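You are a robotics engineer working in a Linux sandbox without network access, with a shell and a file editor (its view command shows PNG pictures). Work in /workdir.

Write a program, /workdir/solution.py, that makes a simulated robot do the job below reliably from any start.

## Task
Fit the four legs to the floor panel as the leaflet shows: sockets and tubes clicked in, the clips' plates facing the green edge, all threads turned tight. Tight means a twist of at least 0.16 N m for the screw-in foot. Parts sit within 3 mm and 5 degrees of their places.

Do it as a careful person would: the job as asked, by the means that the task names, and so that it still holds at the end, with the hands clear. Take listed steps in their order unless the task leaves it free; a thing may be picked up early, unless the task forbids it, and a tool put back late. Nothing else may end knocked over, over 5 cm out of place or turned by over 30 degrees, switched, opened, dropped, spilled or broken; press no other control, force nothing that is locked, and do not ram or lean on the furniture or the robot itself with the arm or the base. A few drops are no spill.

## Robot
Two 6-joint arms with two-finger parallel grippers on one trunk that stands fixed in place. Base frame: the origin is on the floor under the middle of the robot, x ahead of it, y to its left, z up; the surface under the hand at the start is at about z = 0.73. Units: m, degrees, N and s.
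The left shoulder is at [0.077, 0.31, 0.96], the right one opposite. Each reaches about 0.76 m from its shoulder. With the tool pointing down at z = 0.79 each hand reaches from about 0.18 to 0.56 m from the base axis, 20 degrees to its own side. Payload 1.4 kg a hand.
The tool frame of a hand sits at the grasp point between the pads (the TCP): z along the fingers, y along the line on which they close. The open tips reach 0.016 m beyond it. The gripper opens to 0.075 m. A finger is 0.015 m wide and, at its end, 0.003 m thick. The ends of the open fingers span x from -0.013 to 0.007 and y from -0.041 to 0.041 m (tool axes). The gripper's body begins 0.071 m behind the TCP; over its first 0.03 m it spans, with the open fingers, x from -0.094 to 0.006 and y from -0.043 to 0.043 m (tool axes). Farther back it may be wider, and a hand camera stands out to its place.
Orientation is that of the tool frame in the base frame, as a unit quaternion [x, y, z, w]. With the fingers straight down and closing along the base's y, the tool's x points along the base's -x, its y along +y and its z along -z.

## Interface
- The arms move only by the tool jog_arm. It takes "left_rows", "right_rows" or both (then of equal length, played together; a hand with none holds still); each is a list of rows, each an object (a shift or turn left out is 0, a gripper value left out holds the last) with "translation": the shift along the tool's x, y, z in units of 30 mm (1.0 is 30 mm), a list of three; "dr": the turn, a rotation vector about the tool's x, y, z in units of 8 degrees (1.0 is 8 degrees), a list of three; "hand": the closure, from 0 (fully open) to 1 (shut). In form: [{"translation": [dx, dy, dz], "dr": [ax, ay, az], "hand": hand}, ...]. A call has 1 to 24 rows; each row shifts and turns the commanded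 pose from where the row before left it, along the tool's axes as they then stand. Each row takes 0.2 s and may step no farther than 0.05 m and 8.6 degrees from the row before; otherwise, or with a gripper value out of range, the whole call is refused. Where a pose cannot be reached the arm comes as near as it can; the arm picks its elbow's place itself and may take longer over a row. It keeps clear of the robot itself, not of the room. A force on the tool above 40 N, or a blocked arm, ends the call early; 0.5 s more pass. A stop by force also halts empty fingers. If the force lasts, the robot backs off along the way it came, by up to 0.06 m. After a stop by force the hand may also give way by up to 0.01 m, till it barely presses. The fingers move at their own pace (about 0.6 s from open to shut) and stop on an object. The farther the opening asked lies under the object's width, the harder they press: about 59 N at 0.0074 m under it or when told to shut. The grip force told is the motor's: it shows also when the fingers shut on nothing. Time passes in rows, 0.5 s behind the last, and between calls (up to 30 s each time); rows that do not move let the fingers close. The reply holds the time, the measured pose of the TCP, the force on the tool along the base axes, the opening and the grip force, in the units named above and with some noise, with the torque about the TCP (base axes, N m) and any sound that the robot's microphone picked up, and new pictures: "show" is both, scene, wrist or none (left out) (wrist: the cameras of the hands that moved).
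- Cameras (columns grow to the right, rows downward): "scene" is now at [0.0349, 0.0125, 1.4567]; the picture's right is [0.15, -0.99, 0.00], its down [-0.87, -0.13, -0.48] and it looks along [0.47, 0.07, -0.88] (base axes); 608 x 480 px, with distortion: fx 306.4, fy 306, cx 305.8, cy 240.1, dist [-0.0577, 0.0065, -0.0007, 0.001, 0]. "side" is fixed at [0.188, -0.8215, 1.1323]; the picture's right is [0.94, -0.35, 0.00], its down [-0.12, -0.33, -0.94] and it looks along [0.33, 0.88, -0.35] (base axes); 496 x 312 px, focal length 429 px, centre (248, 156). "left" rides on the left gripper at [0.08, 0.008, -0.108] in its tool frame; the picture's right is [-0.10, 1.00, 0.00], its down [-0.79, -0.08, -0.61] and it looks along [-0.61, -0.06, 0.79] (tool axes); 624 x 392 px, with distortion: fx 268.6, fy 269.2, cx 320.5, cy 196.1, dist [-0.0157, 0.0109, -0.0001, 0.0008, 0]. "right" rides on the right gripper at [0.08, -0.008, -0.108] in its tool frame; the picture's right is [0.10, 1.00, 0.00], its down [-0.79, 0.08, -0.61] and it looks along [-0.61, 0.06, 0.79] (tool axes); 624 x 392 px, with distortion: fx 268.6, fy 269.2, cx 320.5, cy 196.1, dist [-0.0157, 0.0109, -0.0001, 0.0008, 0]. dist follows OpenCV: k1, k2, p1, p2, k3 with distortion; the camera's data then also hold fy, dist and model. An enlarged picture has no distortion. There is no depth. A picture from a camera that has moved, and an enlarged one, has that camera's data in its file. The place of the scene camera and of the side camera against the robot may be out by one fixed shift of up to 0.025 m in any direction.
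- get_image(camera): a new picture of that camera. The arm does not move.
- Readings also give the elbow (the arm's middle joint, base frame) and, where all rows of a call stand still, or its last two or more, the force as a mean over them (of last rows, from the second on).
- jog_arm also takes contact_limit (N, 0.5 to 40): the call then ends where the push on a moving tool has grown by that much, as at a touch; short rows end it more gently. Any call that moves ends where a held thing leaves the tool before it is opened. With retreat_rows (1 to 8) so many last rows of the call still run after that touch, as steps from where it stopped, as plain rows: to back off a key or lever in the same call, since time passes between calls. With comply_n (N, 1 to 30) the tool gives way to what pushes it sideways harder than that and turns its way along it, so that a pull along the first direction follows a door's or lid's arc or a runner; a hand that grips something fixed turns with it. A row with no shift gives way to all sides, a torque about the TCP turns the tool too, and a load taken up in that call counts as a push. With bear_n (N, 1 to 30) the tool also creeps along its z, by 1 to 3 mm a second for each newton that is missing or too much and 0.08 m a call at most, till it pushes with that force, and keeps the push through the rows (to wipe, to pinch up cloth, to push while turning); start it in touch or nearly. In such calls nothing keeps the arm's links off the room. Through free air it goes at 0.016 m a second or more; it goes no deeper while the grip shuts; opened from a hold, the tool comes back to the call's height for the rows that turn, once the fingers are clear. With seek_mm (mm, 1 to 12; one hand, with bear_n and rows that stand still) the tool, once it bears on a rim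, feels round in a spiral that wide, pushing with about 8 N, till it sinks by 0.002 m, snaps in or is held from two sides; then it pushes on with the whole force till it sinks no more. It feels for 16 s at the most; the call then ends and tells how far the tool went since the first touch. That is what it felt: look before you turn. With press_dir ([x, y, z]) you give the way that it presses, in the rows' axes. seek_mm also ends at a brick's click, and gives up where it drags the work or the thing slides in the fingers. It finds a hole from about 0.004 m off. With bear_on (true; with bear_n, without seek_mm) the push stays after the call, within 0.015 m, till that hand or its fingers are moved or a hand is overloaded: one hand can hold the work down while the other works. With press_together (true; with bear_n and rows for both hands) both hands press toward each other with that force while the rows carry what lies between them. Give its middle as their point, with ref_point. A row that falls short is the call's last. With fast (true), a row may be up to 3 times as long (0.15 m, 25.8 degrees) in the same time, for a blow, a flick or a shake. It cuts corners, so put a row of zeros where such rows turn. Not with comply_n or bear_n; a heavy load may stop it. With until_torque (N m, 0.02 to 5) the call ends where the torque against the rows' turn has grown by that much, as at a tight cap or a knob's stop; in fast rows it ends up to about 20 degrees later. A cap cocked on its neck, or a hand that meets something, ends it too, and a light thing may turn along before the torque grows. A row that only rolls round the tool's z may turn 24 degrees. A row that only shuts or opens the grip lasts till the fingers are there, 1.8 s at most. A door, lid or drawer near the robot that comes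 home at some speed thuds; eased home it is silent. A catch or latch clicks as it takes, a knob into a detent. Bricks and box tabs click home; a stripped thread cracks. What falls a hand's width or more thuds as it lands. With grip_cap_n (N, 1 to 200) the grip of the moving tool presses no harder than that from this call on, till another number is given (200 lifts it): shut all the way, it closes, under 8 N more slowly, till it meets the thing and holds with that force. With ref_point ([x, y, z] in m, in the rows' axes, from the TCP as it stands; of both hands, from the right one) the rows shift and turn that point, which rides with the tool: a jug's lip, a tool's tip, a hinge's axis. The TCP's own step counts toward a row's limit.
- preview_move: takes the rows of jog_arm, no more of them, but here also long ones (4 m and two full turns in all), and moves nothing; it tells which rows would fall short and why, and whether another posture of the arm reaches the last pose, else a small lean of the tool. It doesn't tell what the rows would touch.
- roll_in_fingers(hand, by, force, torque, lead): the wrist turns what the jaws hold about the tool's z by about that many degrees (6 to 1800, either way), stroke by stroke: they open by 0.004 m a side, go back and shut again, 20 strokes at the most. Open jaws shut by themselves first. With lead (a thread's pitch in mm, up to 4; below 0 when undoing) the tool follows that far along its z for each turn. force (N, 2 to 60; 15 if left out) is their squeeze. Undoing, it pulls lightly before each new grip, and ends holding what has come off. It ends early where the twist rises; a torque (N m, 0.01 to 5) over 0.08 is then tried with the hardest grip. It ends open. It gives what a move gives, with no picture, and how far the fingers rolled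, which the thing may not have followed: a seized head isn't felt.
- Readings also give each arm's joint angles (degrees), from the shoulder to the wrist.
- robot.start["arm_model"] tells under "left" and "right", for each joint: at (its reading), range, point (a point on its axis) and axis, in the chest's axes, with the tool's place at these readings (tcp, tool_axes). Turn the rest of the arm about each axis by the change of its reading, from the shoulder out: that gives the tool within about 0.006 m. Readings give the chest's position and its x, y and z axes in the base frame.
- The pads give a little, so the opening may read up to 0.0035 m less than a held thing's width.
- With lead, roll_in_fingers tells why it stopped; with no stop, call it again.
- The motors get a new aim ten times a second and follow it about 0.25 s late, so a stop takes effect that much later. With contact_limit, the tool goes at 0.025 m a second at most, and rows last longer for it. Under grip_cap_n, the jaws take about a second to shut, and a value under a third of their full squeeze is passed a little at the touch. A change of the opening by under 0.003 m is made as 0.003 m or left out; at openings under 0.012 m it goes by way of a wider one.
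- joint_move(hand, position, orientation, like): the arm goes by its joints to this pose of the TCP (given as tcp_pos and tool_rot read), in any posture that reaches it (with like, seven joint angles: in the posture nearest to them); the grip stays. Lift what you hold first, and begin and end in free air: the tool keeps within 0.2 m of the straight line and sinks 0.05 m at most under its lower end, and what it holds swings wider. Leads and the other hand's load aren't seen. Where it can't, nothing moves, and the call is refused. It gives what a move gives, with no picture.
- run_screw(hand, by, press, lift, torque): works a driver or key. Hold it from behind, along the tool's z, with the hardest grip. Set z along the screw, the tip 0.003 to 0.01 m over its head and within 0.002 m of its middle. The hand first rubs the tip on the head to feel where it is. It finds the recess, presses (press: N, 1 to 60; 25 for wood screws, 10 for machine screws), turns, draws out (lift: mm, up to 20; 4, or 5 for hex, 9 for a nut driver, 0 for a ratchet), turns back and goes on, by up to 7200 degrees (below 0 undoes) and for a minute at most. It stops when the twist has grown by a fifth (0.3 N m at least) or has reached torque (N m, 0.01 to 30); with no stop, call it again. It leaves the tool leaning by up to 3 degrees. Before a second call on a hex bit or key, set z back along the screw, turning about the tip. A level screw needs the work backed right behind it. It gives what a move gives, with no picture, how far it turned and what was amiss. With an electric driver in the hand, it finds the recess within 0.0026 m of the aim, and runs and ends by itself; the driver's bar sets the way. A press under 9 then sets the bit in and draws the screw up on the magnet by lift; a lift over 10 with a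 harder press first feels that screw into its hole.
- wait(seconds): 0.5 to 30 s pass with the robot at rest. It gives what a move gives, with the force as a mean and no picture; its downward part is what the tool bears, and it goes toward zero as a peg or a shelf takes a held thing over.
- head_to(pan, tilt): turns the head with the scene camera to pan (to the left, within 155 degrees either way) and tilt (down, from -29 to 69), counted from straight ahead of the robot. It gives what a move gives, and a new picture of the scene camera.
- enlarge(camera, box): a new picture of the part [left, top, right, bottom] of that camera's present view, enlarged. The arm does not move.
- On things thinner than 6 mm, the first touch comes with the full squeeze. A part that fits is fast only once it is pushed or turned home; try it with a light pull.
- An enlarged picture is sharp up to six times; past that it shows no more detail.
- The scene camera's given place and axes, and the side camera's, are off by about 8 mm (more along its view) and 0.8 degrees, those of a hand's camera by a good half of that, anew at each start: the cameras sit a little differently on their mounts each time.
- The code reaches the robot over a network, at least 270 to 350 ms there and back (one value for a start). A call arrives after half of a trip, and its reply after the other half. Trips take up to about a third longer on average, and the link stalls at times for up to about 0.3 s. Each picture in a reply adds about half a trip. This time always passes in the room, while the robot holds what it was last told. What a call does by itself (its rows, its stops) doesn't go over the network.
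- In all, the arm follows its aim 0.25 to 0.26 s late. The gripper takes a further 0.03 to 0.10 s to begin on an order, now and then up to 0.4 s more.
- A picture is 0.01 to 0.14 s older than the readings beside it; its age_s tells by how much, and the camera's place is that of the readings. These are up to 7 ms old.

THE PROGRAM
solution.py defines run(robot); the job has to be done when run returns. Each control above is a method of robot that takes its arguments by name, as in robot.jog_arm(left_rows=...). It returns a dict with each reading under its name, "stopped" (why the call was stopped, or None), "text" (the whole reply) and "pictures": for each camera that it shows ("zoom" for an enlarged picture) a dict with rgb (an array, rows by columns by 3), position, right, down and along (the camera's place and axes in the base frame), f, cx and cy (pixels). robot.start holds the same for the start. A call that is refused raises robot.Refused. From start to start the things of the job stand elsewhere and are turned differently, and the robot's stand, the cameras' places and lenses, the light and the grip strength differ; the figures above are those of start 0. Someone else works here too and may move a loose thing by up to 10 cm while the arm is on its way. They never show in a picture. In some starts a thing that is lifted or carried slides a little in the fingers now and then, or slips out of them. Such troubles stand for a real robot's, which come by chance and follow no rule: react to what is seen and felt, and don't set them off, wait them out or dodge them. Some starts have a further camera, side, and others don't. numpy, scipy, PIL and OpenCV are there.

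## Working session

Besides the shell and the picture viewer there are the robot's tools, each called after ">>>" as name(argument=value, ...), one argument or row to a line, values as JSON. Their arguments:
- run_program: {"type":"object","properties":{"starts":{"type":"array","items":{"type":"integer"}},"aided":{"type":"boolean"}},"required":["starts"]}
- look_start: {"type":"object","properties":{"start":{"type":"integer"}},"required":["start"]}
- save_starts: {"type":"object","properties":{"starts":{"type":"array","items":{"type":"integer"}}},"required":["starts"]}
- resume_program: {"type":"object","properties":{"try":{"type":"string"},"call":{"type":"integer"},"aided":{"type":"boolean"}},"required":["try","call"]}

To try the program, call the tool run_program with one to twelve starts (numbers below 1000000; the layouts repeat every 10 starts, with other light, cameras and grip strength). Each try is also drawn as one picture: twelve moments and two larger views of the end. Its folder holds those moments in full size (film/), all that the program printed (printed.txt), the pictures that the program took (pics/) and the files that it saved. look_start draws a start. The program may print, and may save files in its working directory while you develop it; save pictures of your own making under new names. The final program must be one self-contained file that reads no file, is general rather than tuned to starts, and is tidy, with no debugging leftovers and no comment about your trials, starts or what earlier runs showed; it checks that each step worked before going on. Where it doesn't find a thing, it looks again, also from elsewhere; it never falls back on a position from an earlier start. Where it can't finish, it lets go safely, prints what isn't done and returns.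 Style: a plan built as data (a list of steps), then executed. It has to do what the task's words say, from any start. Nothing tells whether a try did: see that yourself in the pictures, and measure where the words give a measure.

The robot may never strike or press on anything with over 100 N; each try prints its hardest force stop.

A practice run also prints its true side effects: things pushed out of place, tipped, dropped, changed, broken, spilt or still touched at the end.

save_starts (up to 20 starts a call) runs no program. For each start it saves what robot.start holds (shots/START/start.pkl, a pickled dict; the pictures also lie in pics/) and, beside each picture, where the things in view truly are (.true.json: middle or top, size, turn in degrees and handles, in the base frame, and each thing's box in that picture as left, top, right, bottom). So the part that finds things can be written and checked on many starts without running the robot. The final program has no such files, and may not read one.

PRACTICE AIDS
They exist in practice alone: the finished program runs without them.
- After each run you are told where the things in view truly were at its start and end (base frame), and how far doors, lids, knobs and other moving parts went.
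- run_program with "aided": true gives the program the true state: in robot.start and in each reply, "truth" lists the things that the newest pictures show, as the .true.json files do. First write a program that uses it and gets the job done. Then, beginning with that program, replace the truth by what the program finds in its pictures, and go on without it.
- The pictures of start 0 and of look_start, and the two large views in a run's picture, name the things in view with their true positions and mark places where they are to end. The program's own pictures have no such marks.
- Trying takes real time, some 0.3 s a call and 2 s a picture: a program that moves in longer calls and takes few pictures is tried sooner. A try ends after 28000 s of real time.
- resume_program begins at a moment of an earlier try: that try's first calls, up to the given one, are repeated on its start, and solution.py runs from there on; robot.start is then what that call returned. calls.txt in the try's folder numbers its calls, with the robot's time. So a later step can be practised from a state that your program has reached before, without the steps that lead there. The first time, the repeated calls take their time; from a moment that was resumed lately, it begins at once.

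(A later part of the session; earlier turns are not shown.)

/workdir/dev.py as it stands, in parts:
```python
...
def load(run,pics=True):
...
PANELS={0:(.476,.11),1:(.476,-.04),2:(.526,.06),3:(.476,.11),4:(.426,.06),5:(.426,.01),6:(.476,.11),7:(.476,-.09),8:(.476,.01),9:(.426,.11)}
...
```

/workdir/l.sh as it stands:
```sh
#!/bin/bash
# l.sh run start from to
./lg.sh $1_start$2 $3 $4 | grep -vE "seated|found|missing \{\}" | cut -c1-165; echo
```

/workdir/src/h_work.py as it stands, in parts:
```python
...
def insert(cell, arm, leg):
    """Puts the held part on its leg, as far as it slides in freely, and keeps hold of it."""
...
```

>>> run_program(
  starts=[51,52,54,55,56,57,58,59],
  aided=true,
)

```text
start 51: the program ran to its end; ended at 1963 s after 953 calls; force stops 0; side effects: none; picture: runs/025_start51/film.png
truly, at the start (base frame, m): plinth clip middle [0.593, 0.348, 0.748], turned -61.0 degrees; plinth clip middle [0.528, 0.166, 0.748], turned 126.0 degrees; leg socket middle [0.509, 0.372, 0.757], turned 93.0 degrees; leg tube middle [0.39, -0.434, 0.755], turned 163.0 degrees; screw-in foot middle [0.321, -0.413, 0.758], turned 86.0 degrees; leg socket middle [0.361, 0.158, 0.758], turned -83.0 degrees; leg tube middle [0.485, -0.256, 0.755], turned 168.0 degrees; screw-in foot middle [0.432, -0.334, 0.758], turned -159.0 degrees; leg socket middle [0.298, 0.312, 0.757], turned 123.0 degrees; leg tube middle [0.581, -0.481, 0.755], turned 85.0 degrees; screw-in foot middle [0.463, -0.473, 0.759], turned -44.0 degrees; leg socket middle [0.344, 0.393, 0.757], turned -177.0 degrees; leg tube middle [0.643, -0.368, 0.755], turned 43.0 degrees; screw-in foot middle [0.633, -0.277, 0.758], turned 147.0 degrees
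truly, at the end (base frame, m): plinth clip middle [0.399, -0.137, 0.792], turned -91.0 degrees; plinth clip middle [0.404, 0.063, 0.792], turned -92.0 degrees; leg socket middle [0.561, 0.059, 0.765], turned 58.0 degrees; leg tube middle [0.556, -0.141, 0.809], turned -100.0 degrees; screw-in foot middle [0.411, 0.063, 0.854], turned 14.0 degrees; leg socket middle [0.556, -0.141, 0.765], turned -50.0 degrees; leg tube middle [0.561, 0.059, 0.809], turned -177.0 degrees; screw-in foot middle [0.406, -0.137, 0.854], turned 169.0 degrees; leg socket middle [0.411, 0.063, 0.765], turned 82.0 degrees; leg tube middle [0.406, -0.137, 0.809], turned -60.0 degrees; screw-in foot middle [0.556, -0.141, 0.854], turned 43.0 degrees; leg socket middle [0.406, -0.137, 0.765], turned 98.0 degrees; leg tube middle [0.411, 0.063, 0.809], turned -149.0 degrees; screw-in foot middle [0.561, 0.059, 0.854], turned 175.0 degrees
truly, parts that move: way bar (green end pushed in: it drives in; red: o slides from -5 (shut) to 5 (open) mm: 5 at the start, 5 to 5 on the way, 5 at the end; electric cross screwdriver shaft turns from 0 (shut) to 360 (open) degrees: -0 at the start, -0 to -0 on the way, -0 at the end
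While trying to screw in the foot of leg 4 till it is tight: a foot is no longer where it was.
While trying to screw in the foot of leg 4 till it is tight: a foot is no longer where it was.
All four legs are fitted.
calls 953 time 1958 cpu 74

start 52: the program ran to its end; ended at 2010 s after 963 calls; force stops 0; side effects: none; picture: runs/025_start52/film.png
truly, at the start (base frame, m): plinth clip middle [0.636, 0.397, 0.748], turned -3.0 degrees; plinth clip middle [0.707, 0.329, 0.748], turned -3.0 degrees; leg socket middle [0.499, 0.461, 0.758], turned 10.0 degrees; leg tube middle [0.359, 0.122, 0.755], turned 16.0 degrees; screw-in foot middle [0.344, -0.122, 0.758], turned -130.0 degrees; leg socket middle [0.426, 0.249, 0.758], turned -1.0 degrees; leg tube middle [0.661, -0.291, 0.755], turned 2.0 degrees; screw-in foot middle [0.494, -0.411, 0.749], turned 35.0 degrees; leg socket middle [0.345, 0.416, 0.757], turned -127.0 degrees; leg tube middle [0.381, -0.301, 0.755], turned 94.0 degrees; screw-in foot middle [0.617, -0.356, 0.762], turned -72.0 degrees; leg socket middle [0.528, 0.252, 0.758], turned 107.0 degrees; leg tube middle [0.397, -0.349, 0.755], turned 88.0 degrees; screw-in foot middle [0.53, -0.172, 0.76], turned 162.0 degrees; leg kit board middle [0.525, 0.06, 0.747], turned -90.0 degrees; unit floor panel middle [0.526, 0.06, 0.748], turned -90.0 degrees
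truly, at the end (base frame, m): plinth clip middle [0.453, -0.041, 0.792], turned -90.0 degrees; plinth clip middle [0.454, 0.159, 0.792], turned -90.0 degrees; leg socket middle [0.46, -0.041, 0.765], turned -68.0 degrees; leg tube middle [0.611, 0.159, 0.809], turned -125.0 degrees; screw-in foot middle [0.611, 0.159, 0.854], turned -81.0 degrees; leg socket middle [0.61, -0.041, 0.765], turned -29.0 degrees; leg tube middle [0.461, 0.159, 0.809], turned 154.0 degrees; screw-in foot middle [0.61, -0.041, 0.854], turned 75.0 degrees; leg socket middle [0.461, 0.159, 0.765], turned -165.0 degrees; leg tube middle [0.61, -0.041, 0.809], turned 136.0 degrees; screw-in foot middle [0.461, 0.159, 0.854], turned -33.0 degrees; leg socket middle [0.611, 0.159, 0.765], turned 155.0 degrees; leg tube middle [0.46, -0.041, 0.809], turned 154.0 degrees; screw-in foot middle [0.46, -0.041, 0.854], turned 85.0 degrees
truly, parts that move: way bar (green end pushed in: it drives in; red: o slides from -5 (shut) to 5 (open) mm: 5 at the start, 5 to 5 on the way, 5 at the end
While trying to slide a clip onto leg 3, its plate toward the green edge: the left arm stopped: stopped in row 5 (left hand): the held thing left the tool; the commanded pose is now the measured one.
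While trying to screw in the foot of leg 1 till it is tight: the right arm stopped: stopped in row 5 (right hand): the held thing left the tool; the commanded pose is now the measured one.
All four legs are fitted.
calls 963 time 2004 cpu 50

start 54: the program ran to its end; ended at 1749 s after 813 calls; force stops 0; side effects: none; picture: runs/025_start54/film.png
truly, at the start (base frame, m): plinth clip middle [0.579, 0.376, 0.748], turned -3.0 degrees; plinth clip middle [0.609, 0.092, 0.748], turned -115.0 degrees; leg socket middle [0.28, 0.289, 0.758], turned 148.0 degrees; leg tube middle [0.439, -0.163, 0.786], turned -69.0 degrees; screw-in foot middle [0.564, -0.216, 0.758], turned 175.0 degrees; leg socket middle [0.504, 0.279, 0.757], turned -49.0 degrees; leg tube middle [0.439, -0.229, 0.755], turned -177.0 degrees; screw-in foot middle [0.301, -0.326, 0.758], turned -169.0 degrees; leg socket middle [0.386, 0.253, 0.758], turned -159.0 degrees; leg tube middle [0.541, -0.152, 0.755], turned 160.0 degrees; screw-in foot middle [0.244, -0.101, 0.758], turned -155.0 degrees; leg socket middle [0.386, 0.496, 0.757], turned -66.0 degrees; leg tube middle [0.604, -0.025, 0.755], turned -155.0 degrees; screw-in foot middle [0.489, -0.447, 0.749], turned 24.0 degrees; unit floor panel middle [0.426, 0.06, 0.748], turned -90.0 degrees; leg kit board middle [0.425, 0.06, 0.747], turned -90.0 degrees
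truly, at the end (base frame, m): plinth clip middle [0.352, -0.038, 0.792], turned -92.0 degrees; plinth clip middle [0.355, 0.163, 0.792], turned -92.0 degrees; leg socket middle [0.363, 0.162, 0.765], turned 98.0 degrees; leg tube middle [0.508, -0.041, 0.809], turned -66.0 degrees; screw-in foot middle [0.508, -0.041, 0.854], turned -167.0 degrees; leg socket middle [0.358, -0.038, 0.765], turned -90.0 degrees; leg tube middle [0.363, 0.162, 0.809], turned -85.0 degrees; screw-in foot middle [0.358, -0.038, 0.854], turned -121.0 degrees; leg socket middle [0.508, -0.041, 0.765], turned -125.0 degrees; leg tube middle [0.358, -0.038, 0.809], turned -52.0 degrees; screw-in foot middle [0.513, 0.159, 0.854], turned -67.0 degrees; leg socket middle [0.513, 0.159, 0.765], turned -117.0 degrees; leg tube middle [0.513, 0.159, 0.809], turned -160.0 degrees; screw-in foot middle [0.363, 0.162, 0.854], turned 23.0 degrees
truly, parts that move: way bar (green end pushed in: it drives in; red: o slides from -5 (shut) to 5 (open) mm: 5 at the start, 5 to 5 on the way, 5 at the end; electric cross screwdriver shaft turns from 0 (shut) to 360 (open) degrees: -0 at the start, -0 to -0 on the way, -0 at the end
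All four legs are fitted.
calls 813 time 1743 cpu 38

start 55: the program ran to its end; ended at 1695 s after 818 calls; force stops 0; side effects: none; picture: runs/025_start55/film.png
truly, at the start (base frame, m): plinth clip middle [0.558, 0.422, 0.748], turned 162.0 degrees; plinth clip middle [0.421, 0.437, 0.748], turned -14.0 degrees; leg socket middle [0.279, 0.412, 0.758], turned -158.0 degrees; leg tube middle [0.239, -0.27, 0.755], turned -15.0 degrees; screw-in foot middle [0.598, -0.291, 0.758], turned 82.0 degrees; leg socket middle [0.542, 0.232, 0.757], turned 115.0 degrees; leg tube middle [0.447, -0.441, 0.755], turned 54.0 degrees; screw-in foot middle [0.351, -0.348, 0.757], turned 26.0 degrees; leg socket middle [0.251, 0.292, 0.757], turned -128.0 degrees; leg tube middle [0.559, -0.416, 0.755], turned 56.0 degrees; screw-in foot middle [0.263, -0.346, 0.758], turned -158.0 degrees; leg socket middle [0.466, 0.213, 0.758], turned 179.0 degrees; leg tube middle [0.438, -0.205, 0.755], turned -173.0 degrees; screw-in foot middle [0.38, -0.442, 0.758], turned -14.0 degrees; leg kit board middle [0.425, 0.01, 0.747], turned -90.0 degrees; unit floor panel middle [0.426, 0.01, 0.748], turned -90.0 degrees
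truly, at the end (base frame, m): plinth clip middle [0.355, 0.111, 0.792], turned -90.0 degrees; plinth clip middle [0.353, -0.089, 0.792], turned -89.0 degrees; leg socket middle [0.36, -0.09, 0.765], turned 62.0 degrees; leg tube middle [0.512, 0.109, 0.809], turned 143.0 degrees; screw-in foot middle [0.512, 0.109, 0.854], turned 122.0 degrees; leg socket middle [0.512, 0.109, 0.765], turned 99.0 degrees; leg tube middle [0.36, -0.09, 0.809], turned -119.0 degrees; screw-in foot middle [0.362, 0.11, 0.854], turned -34.0 degrees; leg socket middle [0.362, 0.11, 0.765], turned -152.0 degrees; leg tube middle [0.362, 0.11, 0.809], turned 54.0 degrees; screw-in foot middle [0.36, -0.09, 0.854], turned -109.0 degrees; leg socket middle [0.51, -0.091, 0.765], turned -164.0 degrees; leg tube middle [0.51, -0.091, 0.809], turned -119.0 degrees; screw-in foot middle [0.51, -0.091, 0.854], turned 36.0 degrees
truly, parts that move: way bar (green end pushed in: it drives in; red: o slides from -5 (shut) to 5 (open) mm: 5 at the start, 5 to 5 on the way, 5 at the end
All four legs are fitted.
calls 818 time 1691 cpu 43

start 56: the program ran to its end; ended at 2132 s after 1042 calls; force stops 0; side effects: none; picture: runs/025_start56/film.png
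truly, at the start (base frame, m): plinth clip middle [0.546, 0.524, 0.748], turned 63.0 degrees; plinth clip middle [0.661, 0.188, 0.748], turned -61.0 degrees; leg socket middle [0.289, 0.23, 0.757], turned -93.0 degrees; leg tube middle [0.596, -0.166, 0.755], turned -70.0 degrees; screw-in foot middle [0.305, -0.273, 0.758], turned -63.0 degrees; leg socket middle [0.296, 0.339, 0.757], turned 8.0 degrees; leg tube middle [0.381, -0.323, 0.755], turned 107.0 degrees; screw-in foot middle [0.488, -0.223, 0.757], turned -51.0 degrees; leg socket middle [0.379, 0.539, 0.757], turned -111.0 degrees; leg tube middle [0.636, -0.27, 0.755], turned -32.0 degrees; screw-in foot middle [0.576, -0.366, 0.75], turned -173.0 degrees; leg socket middle [0.63, 0.475, 0.757], turned 22.0 degrees; leg tube middle [0.299, -0.103, 0.755], turned 8.0 degrees; screw-in foot middle [0.455, -0.425, 0.749], turned 14.0 degrees; electric cross screwdriver middle [0.729, -0.118, 0.889], turned -90.0 degrees; cross screwdriver middle [0.73, -0.201, 0.831], turned -90.0 degrees
truly, at the end (base frame, m): plinth clip middle [0.404, 0.212, 0.792], turned -91.0 degrees; plinth clip middle [0.401, 0.011, 0.792], turned -90.0 degrees; leg socket middle [0.561, 0.209, 0.765], turned -47.0 degrees; leg tube middle [0.408, 0.011, 0.809], turned -82.0 degrees; screw-in foot middle [0.558, 0.009, 0.854], turned -24.0 degrees; leg socket middle [0.408, 0.011, 0.765], turned -52.0 degrees; leg tube middle [0.561, 0.209, 0.809], turned -48.0 degrees; screw-in foot middle [0.408, 0.011, 0.854], turned -153.0 degrees; leg socket middle [0.558, 0.009, 0.765], turned 162.0 degrees; leg tube middle [0.411, 0.211, 0.809], turned -150.0 degrees; screw-in foot middle [0.561, 0.209, 0.854], turned -59.0 degrees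; leg socket middle [0.411, 0.211, 0.765], turned 25.0 degrees; leg tube middle [0.558, 0.009, 0.809], turned 177.0 degrees; screw-in foot middle [0.411, 0.211, 0.854], turned 38.0 degrees
truly, parts that move: way bar (green end pushed in: it drives in; red: o slides from -5 (shut) to 5 (open) mm: 5 at the start, 5 to 5 on the way, 5 at the end; electric cross screwdriver shaft turns from 0 (shut) to 360 (open) degrees: -0 at the start, -0 to -0 on the way, -0 at the end
All four legs are fitted.
calls 1042 time 2126 cpu 58

start 57: the program ran to its end; ended at 1876 s after 899 calls; force stops 0; side effects: none; picture: runs/025_start57/film.png
truly, at the start (base frame, m): plinth clip middle [0.567, 0.32, 0.748], turned -86.0 degrees; plinth clip middle [0.658, 0.147, 0.748], turned -27.0 degrees; leg socket middle [0.317, 0.218, 0.758], turned -122.0 degrees; leg tube middle [0.634, -0.482, 0.755], turned -13.0 degrees; screw-in foot middle [0.564, -0.534, 0.758], turned 8.0 degrees; leg socket middle [0.299, 0.309, 0.757], turned 167.0 degrees; leg tube middle [0.354, -0.451, 0.755], turned -160.0 degrees; screw-in foot middle [0.31, -0.306, 0.758], turned 108.0 degrees; leg socket middle [0.548, 0.167, 0.757], turned -18.0 degrees; leg tube middle [0.428, -0.534, 0.755], turned -52.0 degrees; screw-in foot middle [0.607, -0.336, 0.758], turned -65.0 degrees; leg socket middle [0.448, 0.34, 0.757], turned -21.0 degrees; leg tube middle [0.478, -0.416, 0.786], turned 105.0 degrees; screw-in foot middle [0.308, -0.388, 0.758], turned -16.0 degrees; leg kit board middle [0.475, -0.09, 0.747], turned -90.0 degrees; unit floor panel middle [0.476, -0.09, 0.748], turned -90.0 degrees
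truly, at the end (base frame, m): plinth clip middle [0.404, -0.189, 0.792], turned -92.0 degrees; plinth clip middle [0.407, 0.011, 0.792], turned -91.0 degrees; leg socket middle [0.56, -0.191, 0.765], turned 178.0 degrees; leg tube middle [0.413, 0.011, 0.809], turned 178.0 degrees; screw-in foot middle [0.413, 0.011, 0.854], turned 73.0 degrees; leg socket middle [0.413, 0.011, 0.765], turned 125.0 degrees; leg tube middle [0.563, 0.009, 0.809], turned 177.0 degrees; screw-in foot middle [0.41, -0.189, 0.854], turned 126.0 degrees; leg socket middle [0.563, 0.009, 0.765], turned -34.0 degrees; leg tube middle [0.41, -0.189, 0.809], turned 149.0 degrees; screw-in foot middle [0.563, 0.009, 0.854], turned -31.0 degrees; leg socket middle [0.41, -0.189, 0.765], turned -107.0 degrees; leg tube middle [0.56, -0.191, 0.809], turned 134.0 degrees; screw-in foot middle [0.56, -0.191, 0.854], turned 39.0 degrees
truly, parts that move: way bar (green end pushed in: it drives in; red: o slides from -5 (shut) to 5 (open) mm: 5 at the start, 5 to 5 on the way, 5 at the end; electric cross screwdriver shaft turns from 0 (shut) to 360 (open) degrees: -0 at the start, -0 to -0 on the way, -0 at the end
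All four legs are fitted.
calls 899 time 1871 cpu 41

start 58: the program ran to its end; ended at 1880 s after 900 calls; force stops 0; side effects: none; picture: runs/025_start58/film.png
truly, at the start (base frame, m): plinth clip middle [0.564, 0.353, 0.748], turned -70.0 degrees; plinth clip middle [0.625, 0.219, 0.748], turned 156.0 degrees; leg socket middle [0.315, 0.279, 0.757], turned 92.0 degrees; leg tube middle [0.306, 0.017, 0.755], turned -29.0 degrees; screw-in foot middle [0.535, -0.215, 0.762], turned -90.0 degrees; leg socket middle [0.545, 0.435, 0.757], turned 106.0 degrees; leg tube middle [0.302, -0.094, 0.755], turned 150.0 degrees; screw-in foot middle [0.375, -0.384, 0.758], turned 133.0 degrees; leg socket middle [0.649, 0.341, 0.757], turned -57.0 degrees; leg tube middle [0.488, -0.3, 0.755], turned -179.0 degrees; screw-in foot middle [0.481, -0.512, 0.749], turned 103.0 degrees; leg socket middle [0.302, 0.203, 0.757], turned -87.0 degrees; leg tube middle [0.554, -0.429, 0.755], turned -78.0 degrees; screw-in foot middle [0.616, -0.289, 0.758], turned 165.0 degrees; leg kit board middle [0.475, 0.01, 0.747], turned -90.0 degrees; unit floor panel middle [0.476, 0.01, 0.748], turned -90.0 degrees
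truly, at the end (base frame, m): plinth clip middle [0.395, -0.084, 0.792], turned -92.0 degrees; plinth clip middle [0.403, 0.115, 0.792], turned -92.0 degrees; leg socket middle [0.401, -0.084, 0.765], turned 79.0 degrees; leg tube middle [0.559, 0.11, 0.809], turned -150.0 degrees; screw-in foot middle [0.401, -0.084, 0.854], turned -139.0 degrees; leg socket middle [0.559, 0.11, 0.765], turned 69.0 degrees; leg tube middle [0.551, -0.09, 0.809], turned 140.0 degrees; screw-in foot middle [0.551, -0.09, 0.854], turned 176.0 degrees; leg socket middle [0.409, 0.115, 0.765], turned -59.0 degrees; leg tube middle [0.409, 0.115, 0.809], turned -61.0 degrees; screw-in foot middle [0.409, 0.115, 0.854], turned -62.0 degrees; leg socket middle [0.551, -0.09, 0.765], turned -134.0 degrees; leg tube middle [0.401, -0.084, 0.809], turned -82.0 degrees; screw-in foot middle [0.559, 0.11, 0.854], turned -127.0 degrees
truly, parts that move: way bar (green end pushed in: it drives in; red: o slides from -5 (shut) to 5 (open) mm: 5 at the start, 5 to 5 on the way, 5 at the end; electric cross screwdriver shaft turns from 0 (shut) to 360 (open) degrees: -0 at the start, -0 to -0 on the way, -0 at the end
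While trying to slide a clip onto leg 4, its plate toward the green edge: no clear way for the left arm.
While trying to slide a clip onto leg 4, its plate toward the green edge: no clear way for the left arm.
All four legs are fitted.
calls 900 time 1874 cpu 48

start 59: the program ran to its end; ended at 1834 s after 919 calls; force stops 0; side effects: none; picture: runs/025_start59/film.png
truly, at the start (base frame, m): plinth clip middle [0.565, 0.453, 0.748], turned -68.0 degrees; plinth clip middle [0.249, 0.315, 0.748], turned 130.0 degrees; leg socket middle [0.269, 0.455, 0.758], turned -153.0 degrees; leg tube middle [0.542, -0.264, 0.755], turned 176.0 degrees; screw-in foot middle [0.277, -0.242, 0.758], turned 6.0 degrees; leg socket middle [0.572, 0.35, 0.757], turned 121.0 degrees; leg tube middle [0.505, -0.367, 0.752], turned -73.0 degrees; screw-in foot middle [0.367, -0.349, 0.758], turned -162.0 degrees; leg socket middle [0.419, 0.513, 0.757], turned -173.0 degrees; leg tube middle [0.554, -0.186, 0.755], turned -138.0 degrees; screw-in foot middle [0.598, -0.107, 0.758], turned -12.0 degrees; leg socket middle [0.473, 0.427, 0.758], turned 17.0 degrees; leg tube middle [0.238, -0.03, 0.755], turned -40.0 degrees; screw-in foot middle [0.422, -0.214, 0.758], turned -5.0 degrees; electric cross screwdriver middle [0.679, -0.118, 0.889], turned -90.0 degrees; cross screwdriver middle [0.68, -0.201, 0.831], turned -90.0 degrees
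truly, at the end (base frame, m): plinth clip middle [0.352, 0.012, 0.792], turned -96.0 degrees; plinth clip middle [0.352, 0.211, 0.792], turned -91.0 degrees; leg socket middle [0.36, 0.011, 0.765], turned -119.0 degrees; leg tube middle [0.51, 0.011, 0.809], turned -70.0 degrees; screw-in foot middle [0.509, 0.211, 0.854], turned 45.0 degrees; leg socket middle [0.359, 0.211, 0.765], turned 102.0 degrees; leg tube middle [0.509, 0.211, 0.809], turned -164.0 degrees; screw-in foot middle [0.51, 0.011, 0.854], turned -116.0 degrees; leg socket middle [0.509, 0.211, 0.765], turned 138.0 degrees; leg tube middle [0.36, 0.011, 0.809], turned -91.0 degrees; screw-in foot middle [0.359, 0.211, 0.854], turned 30.0 degrees; leg socket middle [0.51, 0.011, 0.765], turned -25.0 degrees; leg tube middle [0.359, 0.211, 0.809], turned 117.0 degrees; screw-in foot middle [0.36, 0.011, 0.854], turned -18.0 degrees
truly, parts that move: way bar (green end pushed in: it drives in; red: o slides from -5 (shut) to 5 (open) mm: 5 at the start, 5 to 5 on the way, 5 at the end; electric cross screwdriver shaft turns from 0 (shut) to 360 (open) degrees: -0 at the start, -0 to -0 on the way, -0 at the end
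While trying to click in the tube of leg 2: the hand has no room for that grasp.
While trying to slide a clip onto leg 3, its plate toward the green edge: no clear way for the left arm.
While trying to slide a clip onto leg 3, its plate toward the green edge: no clear way for the left arm.
While trying to slide a clip onto leg 3, its plate toward the green edge: no clear way for the left arm.
While trying to slide a clip onto leg 3, its plate toward the green edge: no clear way for the left arm.
While trying to slide a clip onto leg 3, its plate toward the green edge: no clear way for the left arm.
While trying to slide a clip onto leg 3, its plate toward the green edge: no clear way for the left arm.
While trying to slide a clip onto leg 3, its plate toward the green edge: no clear way for the left arm.
Not done: slide a clip onto leg 3, its plate toward the green edge; park the hands and inspect the work.
calls 919 time 1830 cpu 61
```

```bash
cd /workdir; cat lg.sh; ./lg.sh 025 | cut -c1-220 | head -80
```

```text
#!/bin/bash
# lg.sh run [from to] : with a range, everything; else only the notable lines
f=/workdir/runs/$1/log.txt
if [ -n "$2" ]; then awk -v a=$2 -v b=$3 '$1>=a && $1<=b' $f | sed -E 's/ sd \([^)]*\)//; s/  +/ /g' | cut -c1-190
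else python3 - $f <<'P'
import sys,re
for l in open(sys.argv[1]):
    keep=re.search('STEP|TROUBLE|FAILED|REPLAN|HEARD|take|False|CRASH|twists|strokes|END|missing {.+}|pressed|^[A-Z ] *[A-Za-z]',l) and 'missing {}' not in l
    m=re.search(r'ERR\(([^)]*)\)',l)
    if m and max(abs(float(x)) for x in m.group(1).split())>4: keep=True
    m=re.search(r'settle ([0-9.]+)',l)
    if m and float(m.group(1))>3: keep=True
    m=re.search(r'bear 4 off \(\S+ \S+ (\S+)\)',l)
    if m and float(m.group(1))>3.5: keep=True
    m=re.search(r'hand \w+ x(\d+) sup ([0-9.]+)',l)
    if m and (int(m.group(1))>1 or float(m.group(2))<.7): keep=True
    if keep:
        l=re.sub(r' sd \([^)]*\)','',l.rstrip()); l=re.sub(r'STEP (\d+) .* cpu',r'STEP \1 cpu',l); print(re.sub('  +',' ',l)[:230])
P
fiTraceback (most recent call last):
  File "<stdin>", line 2, in <module>
FileNotFoundError: [Errno 2] No such file or directory: '/workdir/runs/025/log.txt'
```

```bash
cd /workdir && for s in 51 52 54 55 56 57 58 59; do echo "== $s"; ./lg.sh 025_start$s | grep -E "TROUBLE|REPLAN|HEARD|False|CRASH|FAILED|END" | cut -c1-200; done
```

```text
== 51
 183 354 fix r FAILED x3 0.33/25 0.43/19 surprise (-3.0 4.1 -0.9|-0.1 -0.2 -0.4) panel (1.6 -0.1) 0.7
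 187 359 fix r FAILED x3 0.00/0 0.00/0 surprise (-3.2 2.8 -1.7|-0.3 0.5 -0.0) panel (-0.5 -0.0) 0.0
 192 368 fix r FAILED x3 0.00/0 0.00/0 surprise (-6.2 2.9 -3.0|0.0 -0.7 0.0) panel (-0.3 -0.0) -0.0
 199 378 fix r FAILED x3 0.00/0 0.33/1 surprise (-2.4 1.0 -1.7|-0.2 -0.1 0.1) panel (-0.5 0.1) 0.0
 209 394 fix r FAILED x3 0.00/0 0.00/0 surprise (-3.4 2.4 -3.3|-0.1 0.7 -0.0) panel (-0.5 -0.0) 0.0
 216 403 fix r FAILED x3 0.00/0 0.00/0 surprise (-2.1 0.3 -2.0|-0.2 -0.1 0.0) panel (-0.6 0.2) 0.1
 640 1286 sight foot False x32 sup 0.06/120 o0.05 c0.07 slide 0.0 moved (0.0 0.0 0.0|0.0 0.0 0.0) ERR(-39.7 53.4 -0.5) tilt 0.1/180
 640 1286 REPLAN
 759 1548 sight foot False x32 sup 0.42/126 o0.42 c0.41 slide 0.0 moved (-0.0 0.0 0.0|0.0 0.0 0.0) ERR(-3.6 1.4 -0.6) tilt 63.3/180
 759 1548 REPLAN
 784 1612 sight foot False x32 sup 0.03/122 o0.00 c0.07 slide 0.0 moved (0.0 -0.0 -0.0|0.0 0.0 0.0) ERR(-33.3 -33.6 5.4) tilt 93.0/180
 784 1612 TROUBLE Trouble('a foot is no longer where it was') stand_off < take < carry_out < bring < screw_in < f < execute
 803 1654 sight foot False x32 sup 0.31/132 o0.31 c0.29 slide 0.0 moved (0.0 0.0 0.0|0.0 0.0 0.0) ERR(-13.6 -0.5 -1.3) tilt 0.7/180
 803 1654 TROUBLE Trouble('a foot is no longer where it was') stand_off < take < carry_out < bring < screw_in < f < execute
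 820 1688 fix l FAILED x3 0.20/43 0.38/30 surprise (-15.5 7.0 -0.5|-0.9 0.3 -0.6) panel (-0.5 2.2) -1.6
 953 1958 END cpu 74
== 52
 152 313 fix r FAILED x3 0.71/5 0.00/0 surprise (-0.0 -0.3 -0.1|0.1 -0.1 -0.1) panel (0.7 -0.3) 0.1
 159 322 fix r FAILED x3 0.67/10 0.00/0 surprise (-9.1 4.6 2.2|-0.0 0.0 -0.3) panel (1.7 -0.7) 0.2
 311 629 TROUBLE Trouble('the left arm stopped: stopped in row 5 (left hand): the held thing left the tool; the commanded pose is now the measured one') send < follow < travel < travel_to < hover < in
 448 872 TROUBLE Trouble('the right arm stopped: stopped in row 5 (right hand): the held thing left the tool; the commanded pose is now the measured one') send < follow < glide < rise < take < carry_o
 963 2004 END cpu 50
== 54
 233 471 pressed tube to 23 clicked False firmest 23
 813 1743 END cpu 38
== 55
 818 1691 END cpu 43
== 56
 178 351 fix r FAILED x3 0.59/32 0.33/1 surprise (-1.9 3.1 -2.4|-0.1 0.4 0.5) panel (0.7 -0.1) 0.1
 185 360 fix r FAILED x3 0.61/29 0.85/11 surprise (-2.2 1.5 -2.0|0.1 0.4 0.7) panel (1.1 -0.3) 0.1
 285 552 pressed tube to 20 clicked False firmest 22
1042 2126 END cpu 58
== 57
 899 1871 END cpu 41
== 58
 852 1810 TROUBLE Trouble('no clear way for the left arm') route < travel < travel_to < stand_off < take < take_on_leg < slide_on < f < execute
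 863 1821 TROUBLE Trouble('no clear way for the left arm') route < travel < travel_to < stand_off < take < take_on_leg < slide_on < f < execute
 900 1874 END cpu 48
== 59
 182 356 TROUBLE Trouble('the hand has no room for that grasp') best < hover < insert < carry_out < bring < click_in < f < execute
 865 1780 TROUBLE Trouble('no clear way for the left arm') route < travel < travel_to < stand_off < take < take_on_leg < slide_on < f < execute
 874 1788 TROUBLE Trouble('no clear way for the left arm') route < travel < travel_to < stand_off < take < take_on_leg < slide_on < f < execute
 883 1796 TROUBLE Trouble('no clear way for the left arm') route < travel < travel_to < stand_off < take < take_on_leg < slide_on < f < execute
 892 1805 TROUBLE Trouble('no clear way for the left arm') route < travel < travel_to < stand_off < take < take_on_leg < slide_on < f < execute
 901 1814 TROUBLE Trouble('no clear way for the left arm') route < travel < travel_to < stand_off < take < take_on_leg < slide_on < f < execute
 910 1822 TROUBLE Trouble('no clear way for the left arm') route < travel < travel_to < stand_off < take < take_on_leg < slide_on < f < execute
 919 1830 TROUBLE Trouble('no clear way for the left arm') route < travel < travel_to < stand_off < take < take_on_leg < slide_on < f < execute
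 919 1830 END cpu 61
```

```bash
cd /workdir && ./l.sh 025 59 835 875 | cut -c1-200; echo; ./l.sh 025 58 835 900 | cut -c1-200; ls runs/025_start59/ck | sort -n | tail -12; cat tr.py
```

```text
 854 1774 twists 59:15 63:0 122:3 180:12 239:5 299:5 359:2 419:7 479:5 540:9 600:6 660:9 720:4 780:3 840:3 900:6 960:5 970:1 980:8 990:7 1000:5 1010:6 1020:9 1030:6 
 854 1774 STEP 16 park the hands and inspect the work cpu 40 rss 318
 865 1780 head 0 58 0.71/610 0.97/99 panel (-0.8 0.8) 0.2
 865 1780 STEP 10 slide a clip onto leg 3, its plate toward the green edge cpu 43 rss 322
 865 1780 take clip (-72.9 -98.2 791.2) t1 left h12 lean -15
 865 1780 TROUBLE Trouble('no clear way for the left arm') route < travel < travel_to < stand_off < take < take_on_leg < slide_on < f < execute
 874 1788 head 0 58 0.72/609 0.96/98 panel (-0.8 0.8) 0.2
 874 1788 STEP 10 slide a clip onto leg 3, its plate toward the green edge cpu 46 rss 322
 874 1788 take clip (-73.0 -98.2 791.2) t1 left h12 lean -15
 874 1788 TROUBLE Trouble('no clear way for the left arm') route < travel < travel_to < stand_off < take < take_on_leg < slide_on < f < execute


 839 1804 twists 59:10 119:6 180:10 239:6 299:16 303:5 362:7 420:10 479:10 540:11 600:7 660:11 720:10 780:8 840:8 900:17 903:1 963:6 973:10 983:10 993:4 1003:11 1013
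 839 1804 STEP 16 park the hands and inspect the work cpu 35 rss 267
 852 1810 head 0 58 0.81/609 0.85/102 panel (-3.7 3.4) -2.0
 852 1810 STEP 11 slide a clip onto leg 4, its plate toward the green edge cpu 39 rss 288
 852 1810 take clip (-72.1 106.1 791.8) t1 left h12 lean -15
 852 1810 TROUBLE Trouble('no clear way for the left arm') route < travel < travel_to < stand_off < take < take_on_leg < slide_on < f < execute
 863 1821 head 0 58 0.80/609 0.88/102 panel (-3.7 3.4) -2.0
 863 1821 STEP 11 slide a clip onto leg 4, its plate toward the green edge cpu 42 rss 321
 863 1821 take clip (-72.1 106.1 791.8) t1 left h12 lean -20
 863 1821 TROUBLE Trouble('no clear way for the left arm') route < travel < travel_to < stand_off < take < take_on_leg < slide_on < f < execute
 874 1832 head 0 58 0.81/609 0.87/102 panel (-3.7 3.4) -2.0
 874 1832 STEP 11 slide a clip onto leg 4, its plate toward the green edge cpu 45 rss 321
 874 1832 take clip (-72.1 106.1 791.8) t1 left h12 lean -20
 876 1848 fix l OK x1 0.80/72 0.95/37 surprise (1.9 1.0 1.2|0.2 -0.3 0.4) panel (-3.6 3.2) -2.0
 877 1848 sight clip True x1 sup 0.94/66 o0.97 c0.00 slide 0.0 moved (0.2 -0.1 1.7|0.3 -1.7 -0.7) ERR(0.2 -0.2 1.5) tilt 1.3/0 yaw 1.7/2.0
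 883 1858 shut w 0.003 off (-0.0 -1.0 -0.4|0.1 0.1 -0.0)
 887 1866 STEP 16 park the hands and inspect the work cpu 46 rss 321
 900 1874 head 0 58 0.82/609 0.86/102 panel (-3.7 3.4) -2.0
 900 1874 END cpu 48

415.pkl
526.pkl
632.pkl
740.pkl
854.pkl
865.pkl
874.pkl
883.pkl
892.pkl
901.pkl
910.pkl
919.pkl
from dev import *
# tr.py run name x y : how the thing nearest to board place (x,y in mm) moved
run=sys.argv[1]; s=int(run.split('start')[1])%10; O=np.array([PANELS[s][0]-.001,PANELS[s][1],0]); L=load(run,False); off=int(sys.argv[2])
for spec in sys.argv[3:]:
    name,x,y=spec.split(','); last=None; out=[]
    for n,nm,k,r in L:
        if r.get('truth') and r.get('pictures'):
            ts=[t for t in r['truth'] if name in t['name'] and np.hypot(*((np.array(t['centre'])-O)[:2]*1e3-[float(x),float(y)]))<25]
            if ts:
                t=ts[0]; cur=(tuple(((np.array(t['centre'])-O)*1e3).round().astype(int).tolist()),t['yaw'],t.get('tilt'))
                if cur!=last: out.append('%d:%s y%d t%s'%(n+off*(n<0),' '.join(map(str,cur[0])),cur[1],cur[2])); last=cur
    print(spec,' | '.join(out))
```

```bash
cd /workdir && export OMP_NUM_THREADS=1 OPENBLAS_NUM_THREADS=1 && python tr.py 025_start59 0 clip,-70,-100 clip,-70,100 panel,0,0; python tr.py 025_start58 0 clip,-70,-100 clip,-70,100 panel,0,0; ./lg.sh 025_start59 | grep -E "STEP|strokes|take" | sed -n 18,60p | cut -c1-120
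```

```text
clip,-70,-100 350:-76 -103 881 y-90 t1 | 355:-73 -100 867 y-89 t0 | 356:-73 -100 868 y-89 t0 | 365:-72 -99 792 y-89 t0 | 745:-73 -98 792 y-96 t0
clip,-70,100 399:-71 100 879 y-90 t4 | 404:-71 99 872 y-90 t4 | 414:-72 101 792 y-91 t0 | 636:-73 101 792 y-91 t0
panel,0,0 14:1 0 748 y-90 t0 | 644:0 1 748 y-90 t0
clip,-70,-100 292:-80 -104 882 y-91 t1 | 293:-80 -103 882 y-91 t1 | 299:-70 -99 871 y-89 t1 | 309:-72 -100 792 y-90 t0 | 387:-73 -100 792 y-90 t0 | 481:-74 -100 792 y-90 t0 | 617:-76 -100 792 y-90 t0 | 714:-80 -94 792 y-92 t0
clip,-70,100 340:-76 95 880 y-91 t1 | 344:-71 98 869 y-91 t1 | 345:-71 99 869 y-91 t1 | 355:-72 100 792 y-90 t0 | 481:-73 100 792 y-91 t0 | 609:-72 100 792 y-91 t0 | 617:-74 100 792 y-91 t0 | 714:-73 106 792 y-92 t0 | 762:-73 105 792 y-89 t0 | 842:-72 106 792 y-88 t0 | 890:-72 105 792 y-92 t0
panel,0,0 0:1 0 748 y-90 t0 | 488:0 -1 748 y-90 t0 | 617:-1 -1 748 y-91 t0 | 740:-3 3 748 y-92 t0 | 762:-4 3 748 y-92 t0
 237 448 take tube (129.3 -295.9 755.2) t90 right h34 lean 70
 259 493 take tube (31.1 -379.3 812.5) t0 right h77 lean 5
 288 543 STEP 9 cpu 27 rss 318
 288 543 take tube (-188.1 -139.7 755.0) t90 left h77 lean -100
 310 592 take tube (-69.2 299.0 769.0) t90 left h77 lean 45
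 339 646 STEP 10 cpu 29 rss 318
 339 646 take clip (140.4 343.3 748.0) t1 left h17 lean 32
 366 696 STEP 11 cpu 30 rss 318
 366 696 take clip (-176.5 204.8 749.4) t4 left h15 lean 0
 390 744 take clip (-154.6 415.5 748.0) t0 left h17 lean -22
 415 789 STEP 12 cpu 32 rss 318
 415 789 take foot (-58.1 -458.8 757.4) t1 right h9 lean 30
 443 842 strokes right lean 35 110
 526 1032 STEP 13 cpu 34 rss 318
 526 1032 take foot (-148.9 -351.9 757.4) t1 left h9 lean 35
 553 1089 strokes left lean 10 120
 632 1274 STEP 14 cpu 36 rss 318
 632 1274 take foot (-3.2 -323.9 757.4) t1 right h9 lean 5
 662 1330 strokes right lean 0 120
 740 1514 STEP 15 cpu 38 rss 318
 740 1514 take foot (173.7 -216.9 757.6) t1 right h9 lean 40
 771 1576 strokes left lean 0 120
 854 1774 STEP 16 cpu 40 rss 318
 865 1780 STEP 10 cpu 43 rss 322
 865 1780 take clip (-72.9 -98.2 791.2) t1 left h12 lean -15
 865 1780 TROUBLE Trouble('no clear way for the left arm') route < travel < travel_to < stand_off < take < take_on_leg <
 874 1788 STEP 10 cpu 46 rss 322
 874 1788 take clip (-73.0 -98.2 791.2) t1 left h12 lean -15
 874 1788 TROUBLE Trouble('no clear way for the left arm') route < travel < travel_to < stand_off < take < take_on_leg <
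 883 1796 STEP 10 cpu 49 rss 322
 883 1796 take clip (-73.0 -98.2 791.2) t1 left h12 lean -15
 883 1796 TROUBLE Trouble('no clear way for the left arm') route < travel < travel_to < stand_off < take < take_on_leg <
 892 1805 STEP 10 cpu 53 rss 322
 892 1805 take clip (-73.0 -98.2 791.3) t1 left h12 lean -15
 892 1805 TROUBLE Trouble('no clear way for the left arm') route < travel < travel_to < stand_off < take < take_on_leg <
 901 1814 STEP 10 cpu 55 rss 322
 901 1814 take clip (-73.0 -98.2 791.2) t1 left h12 lean -15
 901 1814 TROUBLE Trouble('no clear way for the left arm') route < travel < travel_to < stand_off < take < take_on_leg <
 910 1822 STEP 10 cpu 58 rss 322
 910 1822 take clip (-73.0 -98.2 791.2) t1 left h12 lean -15
 910 1822 TROUBLE Trouble('no clear way for the left arm') route < travel < travel_to < stand_off < take < take_on_leg <
 919 1830 STEP 10 cpu 61 rss 322
 919 1830 take clip (-72.6 -98.1 790.4) t1 left h12 lean -15
```

```bash
cd /workdir && export OMP_NUM_THREADS=1 OPENBLAS_NUM_THREADS=1 && cat > /tmp/q.py <<'E'
import sys; sys.path.insert(0,'/workdir')
from dev import *
run=sys.argv[1]; s=int(run.split('start')[1])%10; O=np.array([PANELS[s][0]-.001,PANELS[s][1],0]); L=load(run,False)
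x,y=float(sys.argv[2]),float(sys.argv[3])
for name in ('clip','tube','socket'):
    out=[]
    for n,nm,k,r in L:
        if r.get('truth') and r.get('pictures') and n>int(sys.argv[4]):
            ts=[t for t in r['truth'] if name in t['name'] and np.hypot(*((np.array(t['centre'])-O)[:2]*1e3-[x,y]))<25]
            if ts: out.append('%d:%d'%(n,ts[0]['yaw']))
    print(name,' '.join(out))
E
python /tmp/q.py 025_start59 -68 -100 360; python /tmp/q.py 025_start58 -68 100 600
```

```text
clip 365:-89 366:-89 369:-89 370:-89 382:-89 383:-89 391:-89 392:-89 399:-89 400:-89 404:-89 405:-89 414:-89 415:-89 419:-89 420:-89 428:-89 429:-89 433:-89 434:-89 444:-89 445:-89 531:-89 532:-89 540:-89 541:-89 545:-89 546:-89 554:-89 555:-89 636:-89 637:-89 644:-89 645:-89 651:-89 652:-89 663:-89 664:-89 745:-96 746:-96 754:-96 755:-96 761:-96 762:-96 775:-96 776:-96 857:-96 858:-96 859:-96 860:-96 861:-96 862:-96 863:-96 864:-96 865:-96 866:-96 867:-96 868:-96 869:-96 870:-96 871:-96 872:-96 873:-96 874:-96 875:-96 876:-96 877:-96 878:-96 879:-96 880:-96 881:-96 882:-96 883:-96 884:-96 885:-96 886:-96 887:-96 888:-96 889:-96 890:-96 891:-96 892:-96 893:-96 894:-96 895:-96 896:-96 897:-96 898:-96 899:-96 900:-96 901:-96 902:-96 903:-96 904:-96 905:-96 906:-96 907:-96 908:-96 909:-96 910:-96 911:-96 912:-96 913:-96 914:-96 915:-96 916:-96 917:-96 918:-96 919:-96
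tube 365:-92 366:-92 369:-92 370:-92 382:-92 383:-92 391:-92 392:-92 399:-92 400:-92 404:-92 405:-92 414:-92 415:-92 419:-92 420:-92 428:-92 429:-92 433:-92 434:-92 444:-92 445:-92 531:-92 532:-92 540:-92 541:-92 545:-92 546:-92 554:-92 555:-92 636:-91 637:-91 644:-91 645:-91 651:-91 652:-91 663:-91 664:-91 745:-91 746:-91 754:-91 755:-91 761:-91 762:-91 775:-91 776:-91 857:-91 858:-91 859:-91 860:-91 861:-91 862:-91 863:-91 864:-91 865:-91 866:-91 867:-91 868:-91 869:-91 870:-91 871:-91 872:-91 873:-91 874:-91 875:-91 876:-91 877:-91 878:-91 879:-91 880:-91 881:-91 882:-91 883:-91 884:-91 885:-91 886:-91 887:-91 888:-91 889:-91 890:-91 891:-91 892:-91 893:-91 894:-91 895:-91 896:-91 897:-91 898:-91 899:-91 900:-91 901:-91 902:-91 903:-91 904:-91 905:-91 906:-91 907:-91 908:-91 909:-91 910:-91 911:-91 912:-91 913:-91 914:-91 915:-91 916:-91 917:-91 918:-91 919:-91
socket 365:-120 366:-120 369:-120 370:-120 382:-120 383:-120 391:-120 392:-120 399:-120 400:-120 404:-120 405:-120 414:-120 415:-120 419:-120 420:-120 428:-120 429:-120 433:-120 434:-120 444:-120 445:-120 531:-120 532:-120 540:-120 541:-120 545:-120 546:-120 554:-120 555:-120 636:-119 637:-119 644:-119 645:-119 651:-119 652:-119 663:-119 664:-119 745:-119 746:-119 754:-119 755:-119 761:-119 762:-119 775:-119 776:-119 857:-119 858:-119 859:-119 860:-119 861:-119 862:-119 863:-119 864:-119 865:-119 866:-119 867:-119 868:-119 869:-119 870:-119 871:-119 872:-119 873:-119 874:-119 875:-119 876:-119 877:-119 878:-119 879:-119 880:-119 881:-119 882:-119 883:-119 884:-119 885:-119 886:-119 887:-119 888:-119 889:-119 890:-119 891:-119 892:-119 893:-119 894:-119 895:-119 896:-119 897:-119 898:-119 899:-119 900:-119 901:-119 902:-119 903:-119 904:-119 905:-119 906:-119 907:-119 908:-119 909:-119 910:-119 911:-119 912:-119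 913:-119 914:-119 915:-119 916:-119 917:-119 918:-119 919:-119
clip 609:-91 610:-91 617:-91 618:-91 624:-91 625:-91 634:-91 635:-91 714:-92 715:-92 723:-92 724:-92 732:-92 733:-92 740:-92 741:-92 746:-92 747:-92 762:-89 763:-89 842:-88 843:-88 844:-88 845:-88 846:-88 847:-88 848:-88 849:-88 850:-88 851:-88 852:-88 853:-88 854:-88 855:-88 856:-88 857:-88 858:-88 859:-88 860:-88 861:-88 862:-88 863:-88 864:-88 865:-88 866:-88 867:-88 868:-88 869:-88 870:-88 871:-88 872:-88 873:-88 874:-88 876:-88 877:-88 890:-92 891:-92 892:-92 893:-92 894:-92 895:-92 896:-92 897:-92 898:-92 899:-92 900:-92
tube 609:-59 610:-59 617:-59 618:-59 624:-59 625:-59 634:-59 635:-59 714:-61 715:-61 723:-61 724:-61 732:-61 733:-61 740:-61 741:-61 746:-61 747:-61 762:-61 763:-61 842:-61 843:-61 844:-61 845:-61 846:-61 847:-61 848:-61 849:-61 850:-61 851:-61 852:-61 853:-61 854:-61 855:-61 856:-61 857:-61 858:-61 859:-61 860:-61 861:-61 862:-61 863:-61 864:-61 865:-61 866:-61 867:-61 868:-61 869:-61 870:-61 871:-61 872:-61 873:-61 874:-61 876:-61 877:-61 890:-61 891:-61 892:-61 893:-61 894:-61 895:-61 896:-61 897:-61 898:-61 899:-61 900:-61
socket 609:-57 610:-57 617:-57 618:-57 624:-57 625:-57 634:-57 635:-57 714:-59 715:-59 723:-59 724:-59 732:-59 733:-59 740:-59 741:-59 746:-59 747:-59 762:-59 763:-59 842:-59 843:-59 844:-59 845:-59 846:-59 847:-59 848:-59 849:-59 850:-59 851:-59 852:-59 853:-59 854:-59 855:-59 856:-59 857:-59 858:-59 859:-59 860:-59 861:-59 862:-59 863:-59 864:-59 865:-59 866:-59 867:-59 868:-59 869:-59 870:-59 871:-59 872:-59 873:-59 874:-59 876:-59 877:-59 890:-59 891:-59 892:-59 893:-59 894:-59 895:-59 896:-59 897:-59 898:-59 899:-59 900:-59
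```

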